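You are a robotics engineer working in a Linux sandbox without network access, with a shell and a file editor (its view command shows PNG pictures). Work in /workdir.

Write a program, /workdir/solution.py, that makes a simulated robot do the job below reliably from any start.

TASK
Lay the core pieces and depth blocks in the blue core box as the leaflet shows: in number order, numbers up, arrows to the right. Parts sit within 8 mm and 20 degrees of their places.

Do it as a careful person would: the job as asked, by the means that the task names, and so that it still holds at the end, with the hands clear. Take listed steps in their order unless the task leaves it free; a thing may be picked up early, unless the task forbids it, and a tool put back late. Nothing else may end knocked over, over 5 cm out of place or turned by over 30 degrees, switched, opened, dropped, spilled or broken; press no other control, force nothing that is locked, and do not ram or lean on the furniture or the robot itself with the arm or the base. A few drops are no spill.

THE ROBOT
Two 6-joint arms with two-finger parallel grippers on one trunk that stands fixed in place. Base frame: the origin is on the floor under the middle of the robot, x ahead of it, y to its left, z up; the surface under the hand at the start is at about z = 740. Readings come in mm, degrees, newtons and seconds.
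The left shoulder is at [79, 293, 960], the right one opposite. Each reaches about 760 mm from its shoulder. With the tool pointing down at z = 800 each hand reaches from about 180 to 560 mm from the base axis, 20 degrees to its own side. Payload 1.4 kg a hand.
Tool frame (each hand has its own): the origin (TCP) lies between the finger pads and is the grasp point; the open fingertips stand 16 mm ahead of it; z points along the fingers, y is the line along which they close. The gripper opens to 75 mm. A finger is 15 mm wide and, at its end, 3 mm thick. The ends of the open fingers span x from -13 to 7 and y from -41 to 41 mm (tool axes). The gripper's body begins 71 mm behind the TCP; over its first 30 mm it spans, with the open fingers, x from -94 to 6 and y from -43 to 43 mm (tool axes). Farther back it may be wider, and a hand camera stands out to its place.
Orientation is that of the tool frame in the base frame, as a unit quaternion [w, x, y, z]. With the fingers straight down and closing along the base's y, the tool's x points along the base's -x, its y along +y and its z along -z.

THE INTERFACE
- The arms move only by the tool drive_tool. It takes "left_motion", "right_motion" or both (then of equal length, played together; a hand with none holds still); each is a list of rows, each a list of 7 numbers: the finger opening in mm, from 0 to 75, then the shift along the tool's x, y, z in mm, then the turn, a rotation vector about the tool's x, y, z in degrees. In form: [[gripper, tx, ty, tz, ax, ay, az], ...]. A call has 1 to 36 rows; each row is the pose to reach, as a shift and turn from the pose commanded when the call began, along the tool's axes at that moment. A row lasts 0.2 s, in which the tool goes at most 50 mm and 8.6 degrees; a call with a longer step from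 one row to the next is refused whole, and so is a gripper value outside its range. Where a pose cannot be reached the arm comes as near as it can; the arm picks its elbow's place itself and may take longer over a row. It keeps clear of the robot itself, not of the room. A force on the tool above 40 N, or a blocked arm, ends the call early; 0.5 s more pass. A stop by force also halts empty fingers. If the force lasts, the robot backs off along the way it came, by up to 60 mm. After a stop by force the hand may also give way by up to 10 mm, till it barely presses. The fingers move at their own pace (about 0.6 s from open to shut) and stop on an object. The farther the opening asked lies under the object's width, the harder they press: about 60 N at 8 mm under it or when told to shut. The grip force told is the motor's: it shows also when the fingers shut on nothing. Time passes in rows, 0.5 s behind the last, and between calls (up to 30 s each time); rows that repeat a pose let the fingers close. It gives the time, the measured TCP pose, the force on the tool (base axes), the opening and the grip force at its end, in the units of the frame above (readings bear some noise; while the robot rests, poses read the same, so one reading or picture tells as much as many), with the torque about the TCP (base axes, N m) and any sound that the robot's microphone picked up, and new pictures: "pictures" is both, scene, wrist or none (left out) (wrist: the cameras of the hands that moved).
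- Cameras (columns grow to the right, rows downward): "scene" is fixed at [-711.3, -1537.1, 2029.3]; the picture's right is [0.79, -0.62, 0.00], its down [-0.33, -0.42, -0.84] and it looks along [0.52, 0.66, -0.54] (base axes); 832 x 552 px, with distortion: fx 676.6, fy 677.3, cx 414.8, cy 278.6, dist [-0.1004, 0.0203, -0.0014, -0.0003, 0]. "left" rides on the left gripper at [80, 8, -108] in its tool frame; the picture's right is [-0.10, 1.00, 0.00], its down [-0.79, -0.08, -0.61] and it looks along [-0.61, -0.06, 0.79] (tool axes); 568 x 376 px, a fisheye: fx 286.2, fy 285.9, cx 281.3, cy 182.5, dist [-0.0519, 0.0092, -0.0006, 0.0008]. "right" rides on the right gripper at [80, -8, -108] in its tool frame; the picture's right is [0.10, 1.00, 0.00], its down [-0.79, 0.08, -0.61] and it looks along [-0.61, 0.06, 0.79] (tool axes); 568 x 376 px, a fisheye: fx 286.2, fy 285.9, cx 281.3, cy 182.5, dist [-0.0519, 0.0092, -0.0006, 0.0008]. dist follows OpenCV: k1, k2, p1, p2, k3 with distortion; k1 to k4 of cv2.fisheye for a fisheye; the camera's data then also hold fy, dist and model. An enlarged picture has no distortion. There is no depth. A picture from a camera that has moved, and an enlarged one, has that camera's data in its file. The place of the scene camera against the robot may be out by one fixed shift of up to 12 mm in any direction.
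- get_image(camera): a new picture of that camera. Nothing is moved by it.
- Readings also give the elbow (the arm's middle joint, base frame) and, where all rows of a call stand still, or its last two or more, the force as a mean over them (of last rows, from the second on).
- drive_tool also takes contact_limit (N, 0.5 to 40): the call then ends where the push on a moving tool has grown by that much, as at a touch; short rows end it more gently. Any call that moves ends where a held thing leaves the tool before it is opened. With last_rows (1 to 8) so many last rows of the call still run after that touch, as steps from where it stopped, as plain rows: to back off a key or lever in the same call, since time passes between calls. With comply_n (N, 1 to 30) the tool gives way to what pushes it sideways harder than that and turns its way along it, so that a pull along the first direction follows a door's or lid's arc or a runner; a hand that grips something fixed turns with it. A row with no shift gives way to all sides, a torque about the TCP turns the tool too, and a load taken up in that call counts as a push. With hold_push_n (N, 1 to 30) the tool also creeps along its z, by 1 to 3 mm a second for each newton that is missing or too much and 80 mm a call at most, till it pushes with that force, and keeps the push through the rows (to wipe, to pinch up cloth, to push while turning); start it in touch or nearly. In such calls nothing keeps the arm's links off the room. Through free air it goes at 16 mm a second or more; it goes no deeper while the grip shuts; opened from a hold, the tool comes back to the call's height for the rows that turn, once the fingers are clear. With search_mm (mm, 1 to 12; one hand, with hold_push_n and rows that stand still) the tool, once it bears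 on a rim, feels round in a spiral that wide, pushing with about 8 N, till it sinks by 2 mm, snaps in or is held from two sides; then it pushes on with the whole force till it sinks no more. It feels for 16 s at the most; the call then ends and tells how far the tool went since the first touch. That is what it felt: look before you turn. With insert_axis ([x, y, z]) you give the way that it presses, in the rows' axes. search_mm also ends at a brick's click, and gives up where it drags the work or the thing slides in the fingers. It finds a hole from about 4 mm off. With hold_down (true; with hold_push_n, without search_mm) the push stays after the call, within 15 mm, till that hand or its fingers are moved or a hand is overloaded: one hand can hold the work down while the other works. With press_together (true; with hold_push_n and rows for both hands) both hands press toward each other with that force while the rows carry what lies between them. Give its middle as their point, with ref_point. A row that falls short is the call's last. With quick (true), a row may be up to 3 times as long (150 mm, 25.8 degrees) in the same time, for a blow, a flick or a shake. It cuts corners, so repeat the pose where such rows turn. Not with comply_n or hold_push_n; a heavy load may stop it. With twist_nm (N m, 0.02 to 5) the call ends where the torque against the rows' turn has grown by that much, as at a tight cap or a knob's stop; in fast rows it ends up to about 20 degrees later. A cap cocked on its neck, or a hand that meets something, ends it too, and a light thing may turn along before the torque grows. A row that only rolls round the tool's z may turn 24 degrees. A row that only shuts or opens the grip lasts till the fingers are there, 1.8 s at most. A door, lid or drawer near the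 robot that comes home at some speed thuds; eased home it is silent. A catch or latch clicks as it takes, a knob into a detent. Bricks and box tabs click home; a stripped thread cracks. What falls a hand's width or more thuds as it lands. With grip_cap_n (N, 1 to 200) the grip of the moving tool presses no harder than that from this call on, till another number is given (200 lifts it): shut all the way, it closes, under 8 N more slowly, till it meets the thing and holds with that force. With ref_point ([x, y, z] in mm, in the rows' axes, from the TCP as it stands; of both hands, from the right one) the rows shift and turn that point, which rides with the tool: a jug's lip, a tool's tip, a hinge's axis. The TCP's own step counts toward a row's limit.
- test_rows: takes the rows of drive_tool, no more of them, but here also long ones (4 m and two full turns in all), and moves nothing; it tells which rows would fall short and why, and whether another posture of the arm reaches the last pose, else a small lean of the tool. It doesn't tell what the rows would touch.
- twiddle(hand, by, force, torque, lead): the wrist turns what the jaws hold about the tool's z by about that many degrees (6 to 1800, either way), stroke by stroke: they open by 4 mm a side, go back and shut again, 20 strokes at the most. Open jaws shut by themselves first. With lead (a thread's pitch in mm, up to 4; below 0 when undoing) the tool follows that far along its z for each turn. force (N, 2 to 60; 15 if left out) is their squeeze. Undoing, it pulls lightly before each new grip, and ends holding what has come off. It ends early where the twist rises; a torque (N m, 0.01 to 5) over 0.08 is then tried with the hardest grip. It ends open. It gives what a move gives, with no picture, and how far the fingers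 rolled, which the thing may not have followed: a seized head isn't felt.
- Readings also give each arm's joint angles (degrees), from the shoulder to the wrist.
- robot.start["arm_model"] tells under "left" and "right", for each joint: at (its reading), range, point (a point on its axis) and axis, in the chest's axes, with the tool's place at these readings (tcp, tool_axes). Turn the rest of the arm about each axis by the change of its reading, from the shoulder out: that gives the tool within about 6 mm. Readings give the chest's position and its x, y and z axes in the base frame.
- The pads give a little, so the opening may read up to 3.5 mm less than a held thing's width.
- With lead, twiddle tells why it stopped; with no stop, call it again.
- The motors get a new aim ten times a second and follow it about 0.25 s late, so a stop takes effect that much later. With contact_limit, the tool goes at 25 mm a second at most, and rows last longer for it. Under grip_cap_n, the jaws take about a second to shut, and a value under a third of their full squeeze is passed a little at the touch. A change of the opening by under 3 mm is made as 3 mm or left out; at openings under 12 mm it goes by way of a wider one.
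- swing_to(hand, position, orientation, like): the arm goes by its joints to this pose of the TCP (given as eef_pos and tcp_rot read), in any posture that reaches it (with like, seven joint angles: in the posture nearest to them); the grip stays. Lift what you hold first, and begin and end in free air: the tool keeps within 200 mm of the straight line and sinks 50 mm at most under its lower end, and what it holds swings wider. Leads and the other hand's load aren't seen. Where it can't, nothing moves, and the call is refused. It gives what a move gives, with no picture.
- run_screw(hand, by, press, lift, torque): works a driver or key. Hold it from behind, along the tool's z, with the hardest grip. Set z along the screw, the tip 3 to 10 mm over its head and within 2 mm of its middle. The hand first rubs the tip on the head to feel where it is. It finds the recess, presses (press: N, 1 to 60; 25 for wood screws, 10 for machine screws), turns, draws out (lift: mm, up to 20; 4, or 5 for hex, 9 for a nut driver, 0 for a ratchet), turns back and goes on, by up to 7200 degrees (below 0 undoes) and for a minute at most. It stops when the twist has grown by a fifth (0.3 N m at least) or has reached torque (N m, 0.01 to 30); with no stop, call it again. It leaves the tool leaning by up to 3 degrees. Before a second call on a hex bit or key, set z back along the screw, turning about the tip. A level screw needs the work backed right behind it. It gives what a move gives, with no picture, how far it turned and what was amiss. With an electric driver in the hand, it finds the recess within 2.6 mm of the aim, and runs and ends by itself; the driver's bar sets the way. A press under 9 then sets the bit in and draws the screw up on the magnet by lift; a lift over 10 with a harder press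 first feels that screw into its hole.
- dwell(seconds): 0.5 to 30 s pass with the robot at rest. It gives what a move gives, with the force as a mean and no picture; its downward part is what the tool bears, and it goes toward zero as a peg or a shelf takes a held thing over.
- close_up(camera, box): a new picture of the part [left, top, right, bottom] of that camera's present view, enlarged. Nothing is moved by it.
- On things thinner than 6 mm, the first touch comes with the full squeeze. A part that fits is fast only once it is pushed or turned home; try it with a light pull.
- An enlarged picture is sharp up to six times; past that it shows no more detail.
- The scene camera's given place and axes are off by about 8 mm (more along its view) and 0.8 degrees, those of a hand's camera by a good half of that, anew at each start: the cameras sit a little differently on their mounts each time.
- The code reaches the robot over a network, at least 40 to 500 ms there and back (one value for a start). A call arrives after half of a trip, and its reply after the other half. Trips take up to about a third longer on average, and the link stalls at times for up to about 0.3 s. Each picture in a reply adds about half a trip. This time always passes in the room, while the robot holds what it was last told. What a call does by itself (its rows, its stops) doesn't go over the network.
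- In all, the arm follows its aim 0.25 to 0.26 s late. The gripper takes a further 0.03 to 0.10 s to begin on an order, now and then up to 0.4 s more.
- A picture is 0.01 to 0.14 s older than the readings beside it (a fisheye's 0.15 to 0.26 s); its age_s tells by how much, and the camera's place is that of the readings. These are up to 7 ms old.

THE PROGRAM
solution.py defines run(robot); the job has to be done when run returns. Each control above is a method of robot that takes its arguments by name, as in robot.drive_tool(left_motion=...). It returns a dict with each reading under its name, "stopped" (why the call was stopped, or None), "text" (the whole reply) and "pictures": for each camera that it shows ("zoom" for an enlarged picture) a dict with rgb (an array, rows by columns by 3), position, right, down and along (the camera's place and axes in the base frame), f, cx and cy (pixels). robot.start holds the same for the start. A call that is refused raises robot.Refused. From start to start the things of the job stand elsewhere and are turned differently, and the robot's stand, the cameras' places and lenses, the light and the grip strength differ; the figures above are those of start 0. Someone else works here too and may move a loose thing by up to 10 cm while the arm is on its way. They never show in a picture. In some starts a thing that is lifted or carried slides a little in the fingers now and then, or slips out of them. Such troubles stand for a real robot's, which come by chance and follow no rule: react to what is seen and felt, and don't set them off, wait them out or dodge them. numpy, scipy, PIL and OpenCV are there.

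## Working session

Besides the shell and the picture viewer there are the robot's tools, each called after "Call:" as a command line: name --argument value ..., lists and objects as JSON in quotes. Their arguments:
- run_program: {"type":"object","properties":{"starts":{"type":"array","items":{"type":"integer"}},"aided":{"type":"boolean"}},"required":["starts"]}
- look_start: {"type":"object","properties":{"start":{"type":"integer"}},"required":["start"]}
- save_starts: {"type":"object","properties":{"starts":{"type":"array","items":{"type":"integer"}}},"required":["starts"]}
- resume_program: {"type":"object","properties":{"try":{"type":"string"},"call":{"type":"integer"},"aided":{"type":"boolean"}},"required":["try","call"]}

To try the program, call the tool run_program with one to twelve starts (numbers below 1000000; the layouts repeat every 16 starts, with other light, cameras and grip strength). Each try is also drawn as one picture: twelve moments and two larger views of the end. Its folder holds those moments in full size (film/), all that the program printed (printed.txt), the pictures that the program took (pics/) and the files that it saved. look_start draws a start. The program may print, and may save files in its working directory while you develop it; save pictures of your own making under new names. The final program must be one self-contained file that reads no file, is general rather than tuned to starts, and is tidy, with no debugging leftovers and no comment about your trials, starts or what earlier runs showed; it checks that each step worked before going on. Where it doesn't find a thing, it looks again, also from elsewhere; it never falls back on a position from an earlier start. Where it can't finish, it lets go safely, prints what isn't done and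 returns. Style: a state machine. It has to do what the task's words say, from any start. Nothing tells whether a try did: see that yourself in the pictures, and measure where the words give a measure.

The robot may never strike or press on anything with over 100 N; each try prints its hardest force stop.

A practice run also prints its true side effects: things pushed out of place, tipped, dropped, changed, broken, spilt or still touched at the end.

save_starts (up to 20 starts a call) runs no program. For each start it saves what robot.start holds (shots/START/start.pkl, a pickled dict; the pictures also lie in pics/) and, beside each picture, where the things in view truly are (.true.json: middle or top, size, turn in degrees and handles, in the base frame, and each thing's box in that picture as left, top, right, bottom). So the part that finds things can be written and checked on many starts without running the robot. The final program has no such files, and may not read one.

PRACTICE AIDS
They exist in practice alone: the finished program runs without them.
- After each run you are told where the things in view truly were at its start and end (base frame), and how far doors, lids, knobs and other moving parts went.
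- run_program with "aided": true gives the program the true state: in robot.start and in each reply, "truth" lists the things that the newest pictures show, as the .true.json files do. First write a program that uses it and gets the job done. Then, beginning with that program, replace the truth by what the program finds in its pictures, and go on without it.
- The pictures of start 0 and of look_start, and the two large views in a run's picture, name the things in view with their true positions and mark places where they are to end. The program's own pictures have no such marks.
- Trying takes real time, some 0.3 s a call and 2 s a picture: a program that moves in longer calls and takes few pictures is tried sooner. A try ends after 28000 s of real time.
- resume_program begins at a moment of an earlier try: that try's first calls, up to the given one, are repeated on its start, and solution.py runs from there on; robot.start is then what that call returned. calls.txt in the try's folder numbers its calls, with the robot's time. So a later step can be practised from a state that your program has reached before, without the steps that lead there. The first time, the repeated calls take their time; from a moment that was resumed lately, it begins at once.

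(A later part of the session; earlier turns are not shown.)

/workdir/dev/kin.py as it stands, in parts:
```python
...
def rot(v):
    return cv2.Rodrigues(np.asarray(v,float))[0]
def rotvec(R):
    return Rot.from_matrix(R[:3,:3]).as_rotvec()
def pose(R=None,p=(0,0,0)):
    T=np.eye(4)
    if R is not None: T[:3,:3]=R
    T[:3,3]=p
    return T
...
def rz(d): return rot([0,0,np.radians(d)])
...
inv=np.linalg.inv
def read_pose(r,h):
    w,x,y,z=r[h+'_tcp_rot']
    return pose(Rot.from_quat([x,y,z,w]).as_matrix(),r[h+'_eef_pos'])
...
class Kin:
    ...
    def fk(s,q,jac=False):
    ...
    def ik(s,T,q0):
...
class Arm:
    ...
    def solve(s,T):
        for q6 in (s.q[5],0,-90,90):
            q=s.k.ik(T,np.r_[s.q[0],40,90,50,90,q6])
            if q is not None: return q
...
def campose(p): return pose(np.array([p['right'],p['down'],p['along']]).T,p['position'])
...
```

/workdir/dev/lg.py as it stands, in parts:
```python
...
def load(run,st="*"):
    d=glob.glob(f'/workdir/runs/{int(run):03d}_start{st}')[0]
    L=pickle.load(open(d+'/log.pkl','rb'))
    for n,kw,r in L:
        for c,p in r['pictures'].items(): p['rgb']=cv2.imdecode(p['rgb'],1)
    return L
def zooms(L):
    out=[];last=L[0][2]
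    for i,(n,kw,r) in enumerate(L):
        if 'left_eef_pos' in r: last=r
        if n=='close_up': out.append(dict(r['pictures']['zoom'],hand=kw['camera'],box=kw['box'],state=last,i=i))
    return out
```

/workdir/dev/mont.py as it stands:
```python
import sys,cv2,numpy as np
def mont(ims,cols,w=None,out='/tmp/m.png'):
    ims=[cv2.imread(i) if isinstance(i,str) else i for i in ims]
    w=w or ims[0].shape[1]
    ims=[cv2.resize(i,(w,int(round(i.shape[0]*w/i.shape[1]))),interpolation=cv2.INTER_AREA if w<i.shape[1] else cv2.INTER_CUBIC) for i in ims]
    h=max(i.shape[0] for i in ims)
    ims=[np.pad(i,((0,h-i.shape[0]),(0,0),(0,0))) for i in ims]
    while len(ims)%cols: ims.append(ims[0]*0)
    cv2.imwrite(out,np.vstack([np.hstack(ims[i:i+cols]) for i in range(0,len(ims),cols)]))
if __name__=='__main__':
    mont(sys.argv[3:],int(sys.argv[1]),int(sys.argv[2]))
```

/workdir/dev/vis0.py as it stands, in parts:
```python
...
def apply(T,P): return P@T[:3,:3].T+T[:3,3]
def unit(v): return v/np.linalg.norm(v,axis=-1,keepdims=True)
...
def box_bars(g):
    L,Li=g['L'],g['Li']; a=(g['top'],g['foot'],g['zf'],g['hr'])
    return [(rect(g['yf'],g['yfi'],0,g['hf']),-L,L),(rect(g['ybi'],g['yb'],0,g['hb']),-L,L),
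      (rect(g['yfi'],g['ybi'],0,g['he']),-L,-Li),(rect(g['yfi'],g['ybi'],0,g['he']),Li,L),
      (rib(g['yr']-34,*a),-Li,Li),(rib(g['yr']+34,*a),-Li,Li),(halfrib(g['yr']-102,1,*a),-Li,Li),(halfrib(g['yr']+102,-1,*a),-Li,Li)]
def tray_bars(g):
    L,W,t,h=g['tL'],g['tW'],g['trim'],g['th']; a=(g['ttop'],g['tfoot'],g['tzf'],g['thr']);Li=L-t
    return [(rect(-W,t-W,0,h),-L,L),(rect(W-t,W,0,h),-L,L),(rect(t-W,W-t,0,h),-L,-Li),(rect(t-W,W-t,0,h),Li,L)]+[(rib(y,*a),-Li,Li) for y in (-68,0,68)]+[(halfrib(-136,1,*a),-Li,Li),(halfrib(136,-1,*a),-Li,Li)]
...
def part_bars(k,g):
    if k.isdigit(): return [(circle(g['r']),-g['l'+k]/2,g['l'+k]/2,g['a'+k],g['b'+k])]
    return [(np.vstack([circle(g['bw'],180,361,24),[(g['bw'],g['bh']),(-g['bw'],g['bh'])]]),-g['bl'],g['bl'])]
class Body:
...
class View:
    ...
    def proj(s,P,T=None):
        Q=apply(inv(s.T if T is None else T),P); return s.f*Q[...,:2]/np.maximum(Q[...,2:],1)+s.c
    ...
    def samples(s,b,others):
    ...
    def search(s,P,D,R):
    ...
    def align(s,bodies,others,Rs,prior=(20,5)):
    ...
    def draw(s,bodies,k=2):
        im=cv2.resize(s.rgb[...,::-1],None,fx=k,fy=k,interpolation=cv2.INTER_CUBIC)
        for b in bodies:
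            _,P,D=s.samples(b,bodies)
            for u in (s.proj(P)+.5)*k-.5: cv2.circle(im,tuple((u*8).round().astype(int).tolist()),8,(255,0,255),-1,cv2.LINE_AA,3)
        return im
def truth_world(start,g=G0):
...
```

View /tmp/m.png

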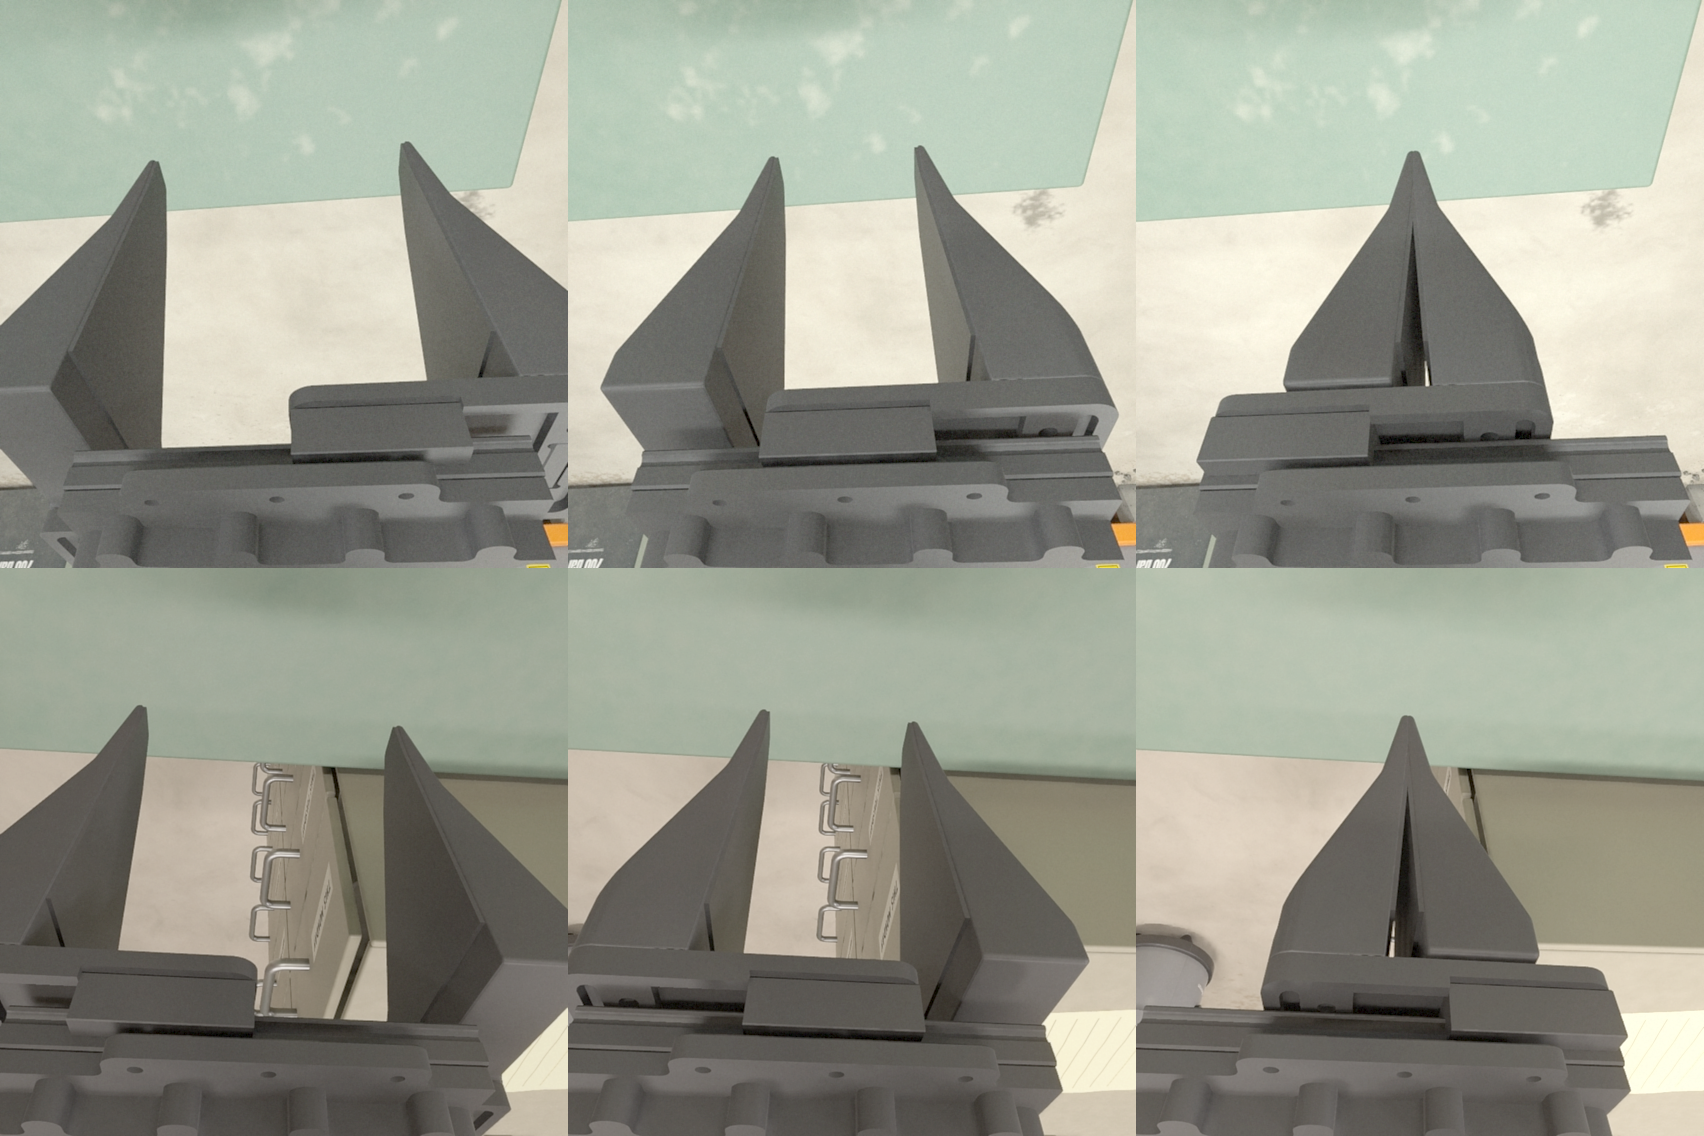

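```bash
cd /workdir/dev; cat > f1.py <<'EOF'
from vis0 import *; from lg import *
from scipy.optimize import least_squares
out={}
for st in (0,3,14):
    Z=[z for z in zooms(load(7,st)) if z['box'][0]==150]
    for h in ('left','right'):
        zs=[z for z in Z if z['hand']==h]
        X=inv(read_pose(zs[0]['state'],h))@campose(zs[0])
        obs=[]
        for z in zs[:4]:
            g=cv2.resize(z['rgb'].astype(np.float32).mean(2),None,fx=4,fy=4,interpolation=cv2.INTER_CUBIC)
            m=(g<(np.median(g[300:500,900:1300])+30)/2).astype(np.uint8);m[:400]=0;m[1000:]=0
            n,lab,stt,_=cv2.connectedComponentsWithStats(m)
            ii=sorted(range(1,n),key=lambda i:-stt[i,4])[:2];tips=[]
            for i in ii:
                ys,xs=np.where(lab==i);k=ys<ys.min()+16
                tips.append([(xs[k].mean()+.5)/4-.5,(ys.min())/4-.5])
            tips.sort();gap=z['state'][h+'_finger_gap']
            obs+=[(tips[0],-1,gap),(tips[1],1,gap)]
        z=zs[0]
        def res(p):
            r=[]
            for t,s,gap in obs:
                P=np.array([p[0],p[1]+s*(gap/2+p[3]),p[2]]);Q=rz(p[4])@apply(inv(X),P)
                r+=list(z['f']*Q[:2]/Q[2]+[z['cx'],z['cy']]-t)
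            return r
        s=least_squares(res,[7,0,16,1,0],loss='soft_l1',f_scale=.3)
        print(st,h,X[:3,3].round(1),X[:3,2].round(3),X[:3,0].round(3),'tip',s.x.round(2),np.abs(s.fun).max().round(2),np.round(obs[0][0],1),np.round(obs[1][0],1))
EOF
python3 f1.py; python3 - <<'EOF'
import pickle,sys,numpy as np
sys.path.insert(0,'/workdir/dev')
from kin import *
for s in range(0,16,3):
    d=pickle.load(open(f'/workdir/shots/{s}/start.pkl','rb'))
    for h in ('left',):
        p=d['pictures'][h];X=inv(read_pose(d,h))@campose(p);print(s,h,X[:3,3].round(1),X[:3,2].round(3),p['f'],p['fy'],p['cx'],p['cy'],p['dist'])
EOF
```

```text
0 left [  80.3    7.6 -107.7] [-0.609 -0.06   0.791] [-0.097  0.995  0.   ] tip [ 0.75  0.68 18.75  1.64  0.48] 0.14 [153.1 159.8] [406.2 141. ]
0 right [  80.2   -6.9 -107.6] [-0.609  0.06   0.791] [ 0.096  0.995 -0.001] tip [ 8.98  2.15 12.14  1.61  0.53] 0.15 [143.9 126.8] [414.8 151.8]
3 left [  79.7    7.5 -107.3] [-0.608 -0.059  0.791] [-0.096  0.995  0.001] tip [ 5.75 -1.91 19.1   1.56 -0.13] 0.13 [140. 147.] [397.7 125. ]
3 right [  81.    -7.8 -107.6] [-0.612  0.06   0.789] [ 0.097  0.995 -0.   ] tip [ 3.54 -1.2  16.77  1.56 -0.15] 0.16 [139.9 136.8] [397.5 157.2]
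14 left [  79.9    8.  -107.6] [-0.609 -0.06   0.791] [-0.098  0.995  0.   ] tip [5.340e+00 2.380e+00 1.657e+01 1.610e+00 1.000e-02] 0.37 [151.4 151. ] [413.  128.8]
14 right [  79.3   -8.4 -107.5] [-0.609  0.059  0.791] [ 0.097  0.995 -0.   ] tip [ 0.88  0.94 16.11  1.41 -0.59] 210.11 [149. 144.] [405.  162.2]
0 left [  79.6    7.4 -107.6] [-0.609 -0.06   0.791] 286.2 285.9 281.3 182.5 [-0.0519  0.0092 -0.0006  0.0008]
3 left [  79.5    7.9 -107.3] [-0.61 -0.06  0.79] 286.2 285.9 281.3 182.5 [-0.0519  0.0092 -0.0006  0.0008]
6 left [  79.9    7.1 -107.4] [-0.609 -0.058  0.791] 286.2 285.9 281.3 182.5 [-0.0519  0.0092 -0.0006  0.0008]
9 left [  79.5    7.6 -107.2] [-0.609 -0.059  0.791] 286.2 285.9 281.3 182.5 [-0.0519  0.0092 -0.0006  0.0008]
12 left [  79.5    7.4 -107.4] [-0.609 -0.058  0.791] 286.2 285.9 281.3 182.5 [-0.0519  0.0092 -0.0006  0.0008]
15 left [  80.1    8.2 -107.4] [-0.609 -0.06   0.791] 286.2 285.9 281.3 182.5 [-0.0519  0.0092 -0.0006  0.0008]
```

```bash
cd /workdir/dev; cat > f2.py <<'EOF'
from vis0 import *; from lg import *
from scipy.optimize import least_squares
Z=[z for z in zooms(load(7,0)) if z['box'][0]==150 and z['hand']=='left']
z=Z[0];X=inv(read_pose(z['state'],'left'))@campose(z);X[:3,:3]=X[:3,:3]@rz(-.48);X[:3,3]+=np.array([4.2,0,16.5])-[.75,.68,18.75]
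def pr(P): Q=apply(inv(X),np.array(P));return z['f']*Q[:2]/Q[2]+[z['cx'],z['cy']]
for n,a,b in [('tip',(153,160),(205,157)),('ikink',(166,190),(216,185)),('pad',(68,352),(151,348)),('sh',(50,387),(136,383)),('okink',(117,213),(172,214))]:
    s=least_squares(lambda p:np.r_[pr([p[0],-37.5-p[1],p[2]])-a,pr([p[0],-21-p[1],p[2]])-b],[0,0,0]);print(n,s.x.round(1),s.fun.round(1))
for n,a,b in [('o1',(46,347),(155,345)),('o2',(33,386),(148,386))]:
    s=least_squares(lambda p:np.r_[pr([p[0],-21-p[1],p[2]])-a,pr([p[0],-p[1],p[2]])-b],[0,0,0]);print(n,s.x.round(1),s.fun.round(1))
for n,a,b in [('far',(161,447),(216,388))]:
    for uv,y in ((a,-37.5),(b,-21)):
        s=least_squares(lambda p:pr([p[0],y,p[1]])-uv,[0,0]);print(n,s.x.round(1))
EOF
python3 f2.py
```

```text
tip [ 3.9  1.7 16.6] [ 0.   0.4 -0.  -0.4]
ikink [-6.9 -0.1 15.7] [-0.1 -0.7  0.1  0.7]
pad [  6.1   3.3 -54.2] [ 0.   0.1 -0.  -0.1]
sh [  4.1   5.4 -60.3] [-0. -0.  0.  0.]
okink [-3.7 10.9 -0.3] [ 0.2  2.4 -0.2 -2.3]
o1 [  9.2  22.6 -55.5] [ 0.1  1.8 -0.1 -1.8]
o2 [  7.7  22.7 -62.8] [ 0.1  2.7 -0.1 -2.6]
far [-50.9 -46.1]
far [-39.1 -36. ]
```

```bash
cd /workdir/dev; cat > c2.py <<'EOF'
from vis0 import *; from lg import *; from mont import mont
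from scipy.optimize import minimize, least_squares
import sys
FING=np.array([(x,y,z) for x,y,z in [(5,0,17),(5,3,17),(-8,0,17),(-8,3,17),(-62,0,-55),(-62,25,-55),(10,25,-55),(10,0,-55),(10,26,-66),(-94,26,-66),(-94,0,-66)]],float)
PALM=np.array([(x,y,z) for x in(-94,12) for y in (-66,66) for z in (-60,-85)],float)
def nomX(h):
    s=1 if h=='left' else -1
    a=unit(np.array([-.609,-.06*s,.791]));r=np.array([-.097*s,.995,0]);d=unit(np.cross(a,r));return pose(np.array([np.cross(d,a),d,a]).T,[80,7.8*s,-107.5])
def mkview(z,grow=5):
    v=View(z);X=nomX(z['hand']);g=z['state'][z['hand']+'_finger_gap']/2
    for P in ((FING+[0,g,0]),(FING+[0,g,0])*[1,-1,1],PALM):
        H=cv2.convexHull(np.clip(v.proj(P,X),-3000,3000).astype(np.int32));cv2.fillConvexPoly(v.mask,H,0);cv2.polylines(v.mask,[H],True,0,int(2*grow*v.f/140))
    return v
COL={'sandstone':(215,170,95),'mudstone':(160,75,55),'green':(70,170,85),'yellow':(250,205,50),'orange':(245,130,40),'pink':(245,150,170),'box':(55,95,150)}
def fitview(v,W,wide=True):
    B=list(W.values());k=v.f/255;best=None;T0=v.T.copy();rng=np.random.default_rng(0)
    for t in range(8 if wide else 1):
        v.T=T0@pose(rot(rng.normal(size=3)*np.radians(1.5)*(t>0)),rng.normal(size=3)*2*(t>0))
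        try: q=v.align(B,B,[int(r*k)+1 for r in ((8,6,4,3,2) if wide else (3,2,2))],prior=(8,3))
        except Exception as e: continue
        if best is None or q[0]>best[0][0]: best=(q,v.T.copy())
    v.T=best[1];return best[0]
class Err:
    def __init__(s,k,h): s.k=k;s.h=h;s.x=np.zeros(12)
    def q(s,v):
        if not hasattr(v,'q'): v.q=s.k.ik(v.read@inv(nomX(s.h)),np.array(v.z['state'][s.h+'_joint angles'])[J])
        return v.q
    def pred(s,v,x=None):
        x=s.x if x is None else x
        return s.k.fk(s.q(v)+x[:6])@nomX(s.h)@pose(rot(np.radians(x[9:12])),x[6:9])
    def res(s,v,x=None):
        E=inv(s.pred(v,x))@v.T;return np.r_[E[:3,3]/3,np.degrees(rotvec(E))]
    def fit(s,V):
        s.x=least_squares(lambda x:np.concatenate([s.res(v,x) for v in V]+[x*.1]),s.x,loss='cauchy',f_scale=.5).x
if __name__=='__main__':
  for st in (0,3,14):
    W=truth_world(st);L=load(7,st);Z=[z for z in zooms(L) if z['box'][0]!=150]
    if st==0: Z+=zooms(load(6))
    V=[mkview(z) for z in Z]
    for h in ('left','right'):
        e=Err(Kin(L[0][2],h),h);Vh=[v for v in V if v.z['hand']==h]
        for v in Vh[:10]: v.qual=fitview(v,W)
        g=sorted(Vh[:10],key=lambda v:-v.qual[0])[:5];e.fit(g)
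        for v in Vh: v.T=e.pred(v);v.qual=fitview(v,W,False)
        e.fit(Vh)
        for v in Vh: v.T=e.pred(v);v.qual=fitview(v,W,False)
        print(st,h,e.x.round(1),np.round([v.qual[0] for v in Vh],2),np.std([e.res(v) for v in Vh],0).round(2),flush=True)
    pickle.dump([v.T for v in V],open(f'T7_{st}.pkl','wb'))
EOF
time python3 c2.py
```

```text
0 left [ 0.8  2.  -3.2  2.7  0.   0.5  0.5  0.6 -1.2 -0.1  1.2 -1.2] [0.43 0.19 0.16 0.19 0.3  0.31 0.49 0.37 0.75 0.59 0.33 0.67 0.2  0.17
 0.3  0.21 0.43 0.34 0.19 0.2  0.46 0.45 0.44 0.43 0.45 0.43 0.44 0.45
 0.37 0.28 0.28 0.2  0.31 0.28 0.55 0.51 0.19 0.18 0.57 0.2  0.21 0.55
 0.23 0.21 0.25] [0.61 0.61 0.58 0.38 0.29 0.28]
0 right [ 0.4  0.4  0.3  0.2  0.5  0.  -0.6 -1.2  1.5 -0.6 -0.9  1.2] [0.43 0.21 0.7  0.7  0.39 0.74 0.4  0.48 0.67 0.73 0.32 0.63 0.63 0.68
 0.67 0.41 0.39 0.34 0.41 0.51 0.56 0.63 0.62 0.58 0.55 0.51 0.54 0.63
 0.73 0.62 0.32 0.23 0.65 0.56 0.68 0.61 0.36 0.29 0.69 0.44 0.56 0.64
 0.61 0.52 0.6  0.66] [0.74 0.56 0.43 0.47 0.31 0.27]
3 left [ 0.3  0.7 -1.6  1.9 -0.5 -1.   0.7 -1.6 -0.9 -0.3  0.4 -0.6] [0.75 0.36 0.51 0.35 0.41 0.48 0.65 0.54 0.45 0.68 0.6  0.37 0.45 0.64
 0.48 0.46 0.58 0.31 0.21 0.56 0.39 0.41 0.41 0.43 0.41 0.4  0.42 0.38] [0.81 0.61 0.44 0.42 0.32 0.36]
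3 right [ 0.2 -0.3  0.8 -1.  -0.1  0.8  0.4  0.8 -2.8  0.7 -0.1 -0.1] [0.21 0.76 0.62 0.68 0.58 0.31 0.58 0.29 0.58 0.66 0.59 0.45 0.71 0.29
 0.65 0.64 0.31 0.42 0.5  0.73 0.57 0.55 0.56 0.51 0.58 0.55 0.5  0.55] [0.66 0.41 0.55 0.39 0.34 0.34]
14 left [-0.4  1.8 -3.   3.8 -0.8  1.9 -1.4  0.3  4.3  0.3 -0.1  1.7] [0.51 0.23 0.5  0.41 0.32 0.26 0.5  0.4  0.32 0.15 0.69 0.27 0.39 0.22
 0.3  0.53 0.4  0.31 0.36 0.34 0.36 0.34 0.37 0.34 0.35 0.38 0.37 0.36] [0.67 0.56 0.39 0.45 0.33 0.33]
14 right [-0.3  1.3 -1.   0.8 -1.2 -0.1 -0.6 -1.8 -2.2 -1.6  0.1  2. ] [0.46 0.46 0.37 0.45 0.3  0.31 0.31 0.41 0.4  0.42 0.27 0.43 0.33 0.41
 0.43 0.32 0.35 0.4  0.32 0.37 0.3  0.3  0.34 0.32 0.32 0.32 0.33 0.33] [0.42 0.32 0.25 0.21 0.28 0.18]
real	2m45.901s
user	2m42.783s
sys	0m0.941s
```

```bash
cd /workdir/dev; cat > c3.py <<'EOF'
from c2 import *
import os
def build(g,W0,ns=None):
    W={}
    for k,b in W0.items():
        bars=box_bars(g) if k=='box' else tray_bars(g) if k[:4]=='tray' else part_bars(k,g)
        o=Body.__new__(Body);o.name=k;o.bars=[Bar(*x,n=y.n) for x,y in zip(bars,b.bars)]
        o.T=b.T@pose(rz(g.get('dw'+k,0)),[g.get('dx'+k,0),g.get('dy'+k,0),0]);W[k]=o
    return W
def pts(W): return {k:apply(b.T,np.vstack([x.P for x in b.bars])) for k,b in W.items()}
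def ba(V,g,W0,keys,sig,R):
    W=build(g,W0);B=list(W.values());P0=pts(W);dP={}
    for j,k in enumerate(keys):
        P1=pts(build({**g,k:g.get(k,0)+1e-3},W0));dP[j]={n:(P1[n]-P0[n])/1e-3 for n in P0 if abs(P1[n]-P0[n]).max()>0}
    n=len(keys);data=[]
    for v in V:
        S=[(b.name,)+v.samples(b,B) for b in B];P=np.vstack([x[2] for x in S]);D=np.vstack([x[3] for x in S])
        m,nn,gr=v.search(P,D,int(R*v.f/255)+1);Q=apply(inv(v.T),P);r=((m-v.proj(P))*nn).sum(1)
        a=np.c_[nn*v.f/Q[:,2:],-(nn*Q[:,:2]).sum(1)*v.f/Q[:,2]**2];Jc=-np.c_[a,np.cross(Q,a)];aw=a@v.T[:3,:3].T
        Jg=np.zeros((len(P),n));o=0
        for name,idx,_,_ in S:
            for j in range(n):
                if name in dP[j]: Jg[o:o+len(idx),j]=(dP[j][name][idx]*aw[o:o+len(idx)]).sum(1)
            o+=len(idx)
        ok=gr>.025;data.append((r[ok],Jc[ok],Jg[ok]))
    dg=np.zeros(n);dc=[np.zeros(6) for v in V];cur=np.array([g.get(k,0)-G0.get(k,0) for k in keys])
    for it in range(8):
        H=np.diag(1/sig**2);b=-cur/sig**2;tmp=[]
        for (r,Jc,Jg),d in zip(data,dc):
            e=r-Jc@d-Jg@dg;w=1/(1+(e/max(.5,R/3))**2)**2
            A=inv(Jc.T@(Jc*w[:,None])+np.diag([.1]*3+[3e3]*3));C=Jc.T@(Jg*w[:,None]);bc=Jc.T@(w*r)
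            H+=Jg.T@(Jg*w[:,None])-C.T@A@C;b+=Jg.T@(w*r)-C.T@A@bc;tmp.append((A,C,bc))
        dg=np.linalg.solve(H,b);dc=[A@(bc-C@dg) for A,C,bc in tmp]
    for v,d in zip(V,dc): v.T=v.T@pose(rot(d[3:]),d[:3])
    for k,d in zip(keys,dg): g[k]=g.get(k,0)+d
    return np.mean([np.mean(abs(r)<1) for r,_,_ in data])
def keys_for(W0,geom=True):
    keys=[];sig=[]
    if geom:
        for k in G0:
            keys.append(k);sig.append(.002 if k in('L','yf','yb','hb') else .02 if k[0] in 'ab' and k[1:].isdigit() else 3)
    for k in W0:
        keys+=['dx'+k,'dy'+k,'dw'+k];sig+=[.1 if k in PL else 3,.03 if k in PL else 3,.03 if k!='box' else 3]
    return keys,np.array(sig)
if __name__=='__main__':
    st=0;W0=truth_world(st);L=load(7,st);Z=[z for z in zooms(L) if z['box'][0]!=150]+zooms(load(6))
    V=[mkview(z) for z in Z];g=dict(G0)
    for v,T in zip(V,pickle.load(open('T7_0.pkl','rb'))): v.T=T;v.qual=fitview(v,W0,False)
    good=[v for v in V if v.qual[0]>.42];keys,sig=keys_for(W0)
    for R in (4,4,3,3,2,2,2): print(ba(good,g,W0,keys,sig,R),flush=True)
    print({k:round(float(x),2) for k,x in g.items() if k[0]!='d' or 'box' in k or 'tray' in k})
    pickle.dump((g,[v.T for v in V]),open('g1.pkl','wb'))
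    B=list(build(g,W0).values())
    mont([V[i].draw(B) for i in (0,6,21,29)],2,850)
EOF
time python3 c3.py
```

```text
0.5994743183158227
0.7470481270793538
0.8081613560466379
0.808525497058242
0.8554929747278144
0.8529658170716264
0.8592560362138001
{'L': 179.5, 'Li': 167.98, 'yf': -111.0, 'yfi': -99.76, 'yb': 111.0, 'ybi': 110.96, 'he': 34.36, 'hf': 23.43, 'hb': 60.0, 'hr': 22.43, 'zf': 8.27, 'top': 8.17, 'foot': 21.9, 'yr': 3.74, 'tL': 118.98, 'tW': 137.71, 'trim': -0.01, 'th': 19.71, 'thr': 18.13, 'ttop': 8.11, 'tfoot': 22.0, 'tzf': 4.12, 'r': 21.0, 'bw': 21.15, 'bh': 22.87, 'bl': 12.11, 'l1': 61.33, 'a1': -0.0, 'b1': 0.44, 'l2': 85.71, 'a2': 0.44, 'b2': -0.26, 'l3': 69.2, 'a3': -0.29, 'b3': 0.36, 'l4': 78.18, 'a4': 0.35, 'b4': 0.0, 'l5': 82.91, 'a5': -0.0, 'b5': -0.44, 'l6': 57.36, 'a6': -0.45, 'b6': 0.01, 'l7': 91.38, 'a7': -0.0, 'b7': 0.32, 'l8': 64.25, 'a8': 0.32, 'b8': 0.0, 'l9': 72.57, 'a9': -0.0, 'b9': -0.34, 'l10': 59.33, 'a10': -0.37, 'b10': -0.0, 'l11': 85.14, 'a11': 0.0, 'b11': 0.49, 'l12': 53.18, 'a12': 0.46, 'b12': 0.02, 'dxbox': -0.35, 'dybox': -1.71, 'dwbox': 0.3, 'dxtrayL': -0.25, 'dytrayL': -0.0, 'dwtrayL': 0.03, 'dxtrayR': -0.22, 'dytrayR': -0.01, 'dwtrayR': 0.04}
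real	1m2.603s
user	1m5.494s
sys	0m0.661s
```

View /tmp/m.png

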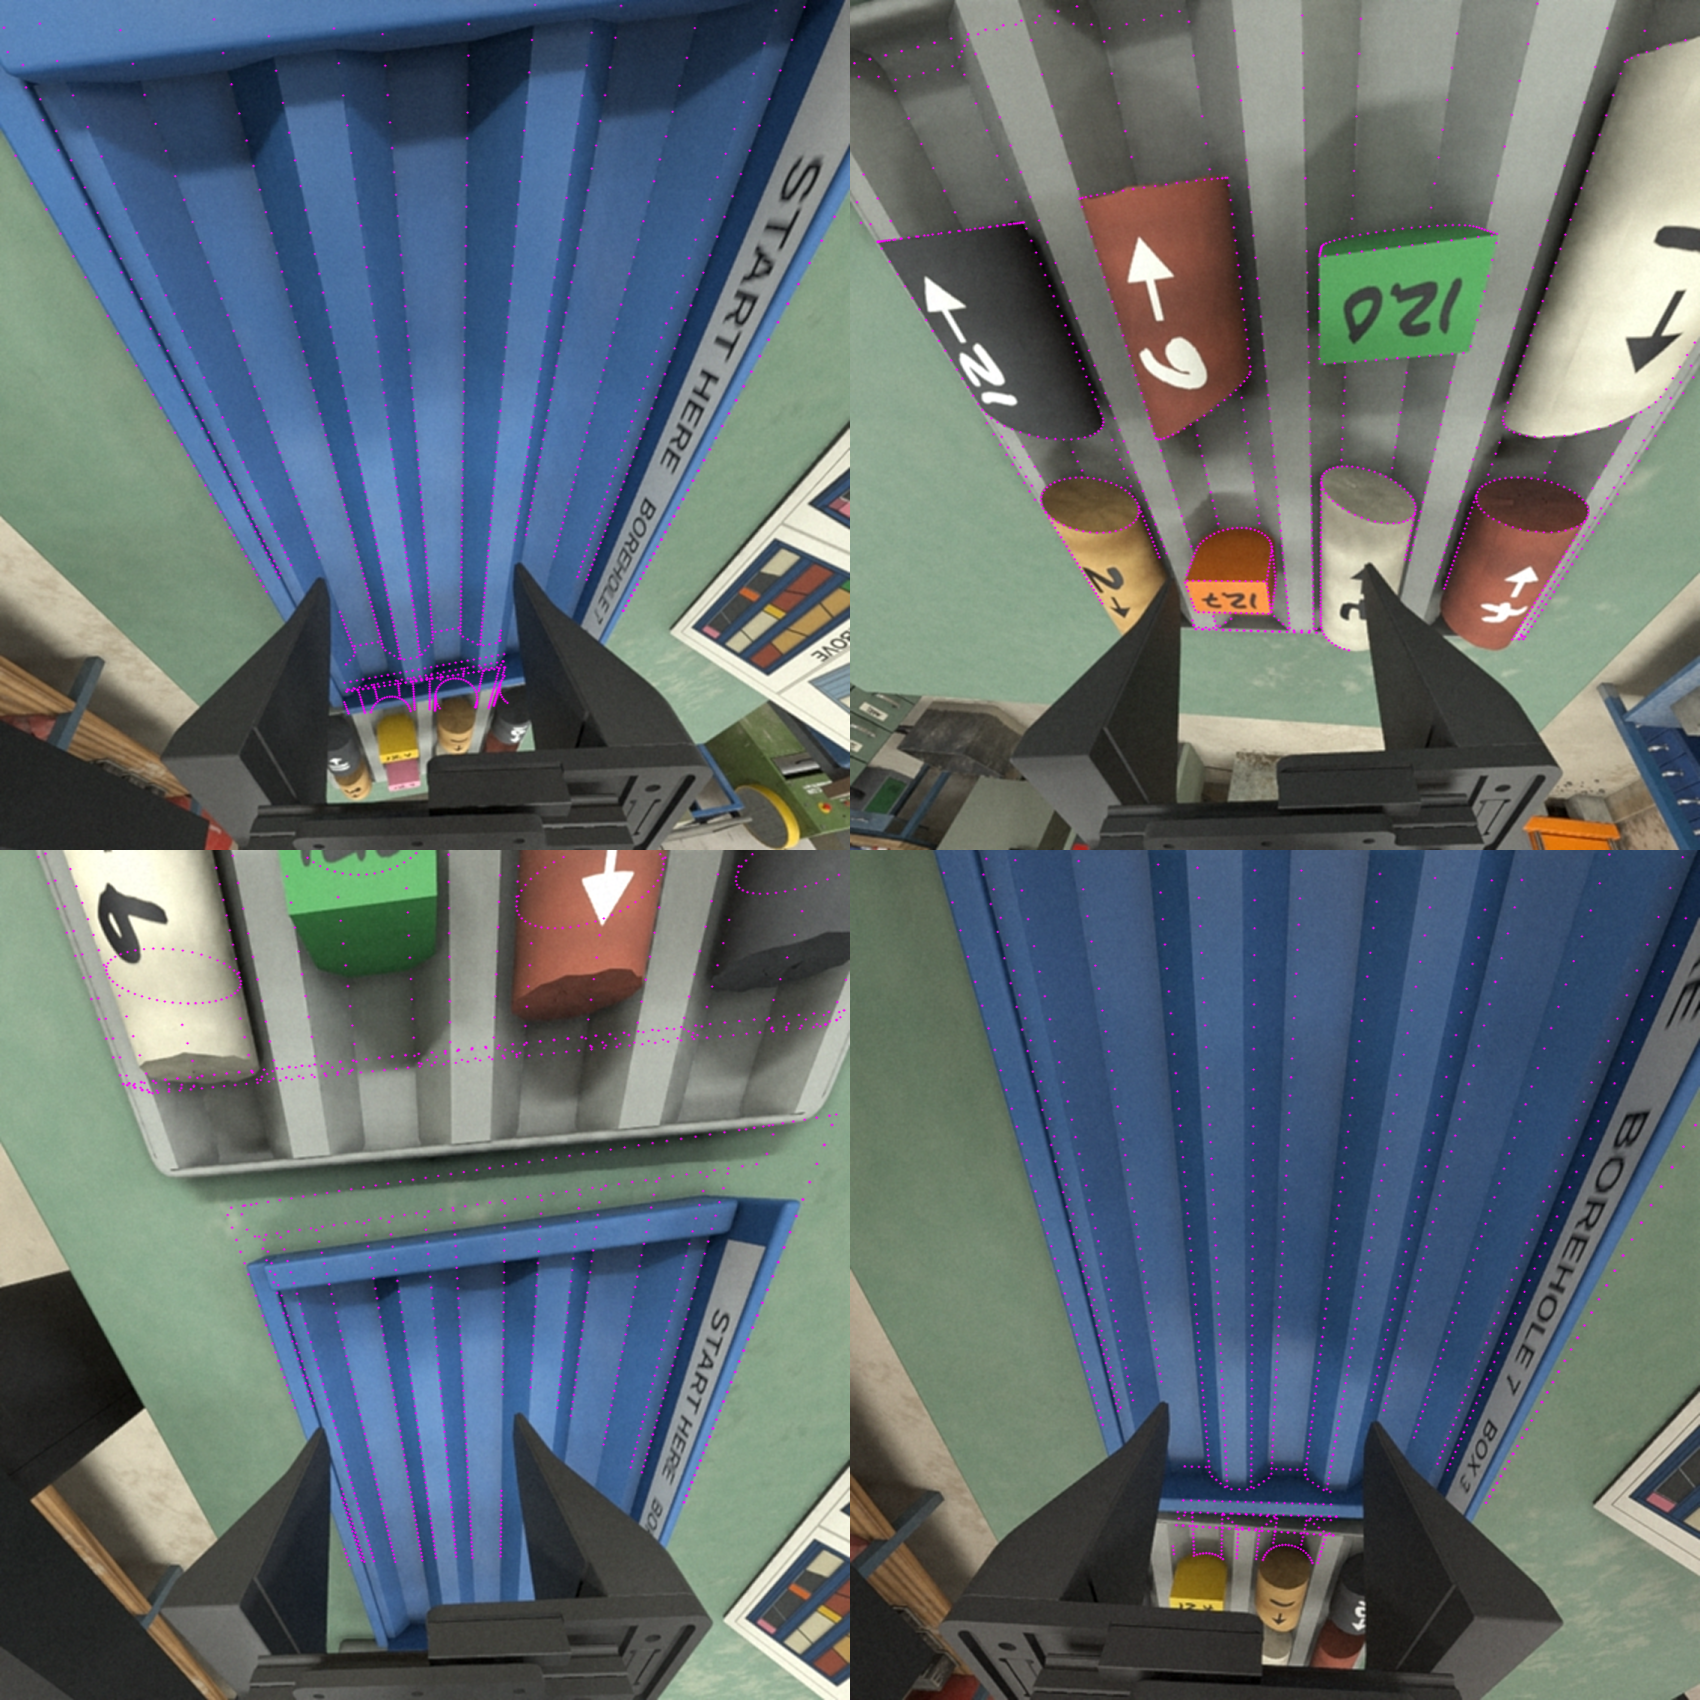

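```bash
cd /workdir/dev; cat > col1.py <<'EOF'
from vis0 import *
def feat(rgb):
    l=np.log(rgb.astype(np.float32)+8);return np.stack([l[...,0]-l[...,1],l[...,2]-l[...,1],l.mean(-1)],-1)
def mode(F,c,r):
    c=np.array(c,float)
    for rr in (2*r,2*r,1.5*r,r,r,r):
        k=np.linalg.norm(F[:,:2]-c[:2],axis=1)<rr
        if k.sum()<20: return np.zeros(4)
        c=np.median(F[k],0)
    return np.r_[c,k.mean()]
for s in range(16):
    d=pickle.load(open(f'/workdir/shots/{s}/start.pkl','rb'))
    o=[]
    for h in ('left','right'):
        im=cv2.GaussianBlur(d['pictures'][h]['rgb'],(0,0),1)[:200,80:490];F=feat(im).reshape(-1,3);F=F[F[:,2]>4]
        g=mode(F,[-.2,-.17],.05);b=mode(F,[-.55,.42],.1);t=mode(F,g[:2]+[.2,.15],.03)
        o+=[g.round(2),(b-g)[:3].round(2),(t-g)[:3].round(2)]
    print(s,*o)
from mont import mont
mont([pickle.load(open(f'/workdir/shots/{s}/start.pkl','rb'))['pictures']['left' if s%2 else 'right']['rgb'][:260,:,::-1] for s in range(1,16)],3,568)
EOF
python3 col1.py
```

```text
0 [-0.15 -0.15  4.96  0.35] [-0.2   0.48 -0.36] [ 0.13  0.09 -0.01] [-0.12 -0.16  4.92  0.3 ] [-0.21  0.49 -0.33] [0.14 0.09 0.07]
1 [-0.17 -0.12  5.    0.22] [-0.22  0.47 -0.26] [0.13 0.08 0.04] [-0.16 -0.12  5.11  0.27] [-0.21  0.45 -0.26] [ 0.13  0.08 -0.08]
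2 [-0.08 -0.19  4.92  0.36] [-0.18  0.48 -0.29] [ 0.15  0.15 -0.58] [-0.15 -0.15  4.91  0.46] [-0.19  0.46 -0.16] [ 0.13  0.1  -0.12]
3 [-0.15 -0.15  4.82  0.29] [-0.19  0.49 -0.29] [ 0.13  0.09 -0.01] [-0.1  -0.17  4.9   0.31] [-0.21  0.48 -0.24] [ 0.14  0.1  -0.01]
4 [-0.12 -0.16  4.89  0.32] [-0.2   0.48 -0.21] [0.13 0.09 0.11] [-0.12 -0.14  5.07  0.26] [-0.21  0.47 -0.2 ] [0.13 0.09 0.02]
5 [-0.13 -0.12  5.16  0.37] [-0.22  0.47 -0.25] [ 0.13  0.09 -0.02] [-0.1  -0.14  5.04  0.5 ] [-0.24  0.5  -0.58] [ 0.13  0.09 -0.2 ]
6 [-0.11 -0.18  5.03  0.46] [-0.17  0.47 -0.2 ] [ 0.13  0.09 -0.13] [-0.09 -0.17  4.99  0.38] [-0.25  0.5  -0.4 ] [ 0.13  0.09 -0.3 ]
7 [-0.15 -0.16  4.9   0.48] [-0.18  0.47 -0.17] [0.13 0.09 0.03] [-0.1  -0.17  4.92  0.51] [-0.2   0.47 -0.19] [0.13 0.09 0.09]
8 [-0.12 -0.17  4.82  0.43] [-0.2   0.49 -0.16] [0.14 0.09 0.04] [-0.15 -0.15  4.89  0.48] [-0.23  0.5  -0.47] [ 0.14  0.09 -0.15]
9 [-0.18 -0.06  4.93  0.27] [-0.21  0.47 -0.2 ] [0.13 0.08 0.  ] [-0.14 -0.07  4.98  0.11] [-0.2   0.45 -0.13] [0.13 0.08 0.02]
10 [-0.14 -0.15  4.87  0.2 ] [-0.23  0.49 -0.25] [0.13 0.09 0.13] [-0.08 -0.17  5.03  0.3 ] [-0.21  0.46 -0.19] [0.13 0.09 0.02]
11 [-0.16 -0.12  5.05  0.19] [-0.18  0.44 -0.14] [ 0.13  0.08 -0.05] [-0.15 -0.11  5.28  0.36] [-0.26  0.47 -0.7 ] [ 0.13  0.08 -0.23]
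12 [-0.09 -0.2   4.98  0.29] [-0.22  0.48 -0.3 ] [0.12 0.09 0.05] [-0.09 -0.17  5.05  0.24] [-0.22  0.47 -0.26] [ 0.09  0.17 -5.05]
13 [-0.17 -0.12  4.89  0.19] [-0.21  0.47 -0.2 ] [0.13 0.09 0.08] [-0.12 -0.14  5.    0.37] [-0.24  0.49 -0.54] [ 0.13  0.08 -0.18]
14 [-0.1  -0.18  4.8   0.25] [-0.18  0.47 -0.34] [ 0.13  0.09 -0.02] [-0.12 -0.15  4.94  0.31] [-0.21  0.47 -0.28] [0.13 0.09 0.01]
15 [-0.18 -0.11  4.96  0.44] [-0.21  0.46 -0.18] [0.13 0.08 0.  ] [-0.16 -0.12  5.03  0.45] [-0.25  0.49 -0.53] [ 0.13  0.08 -0.19]
```

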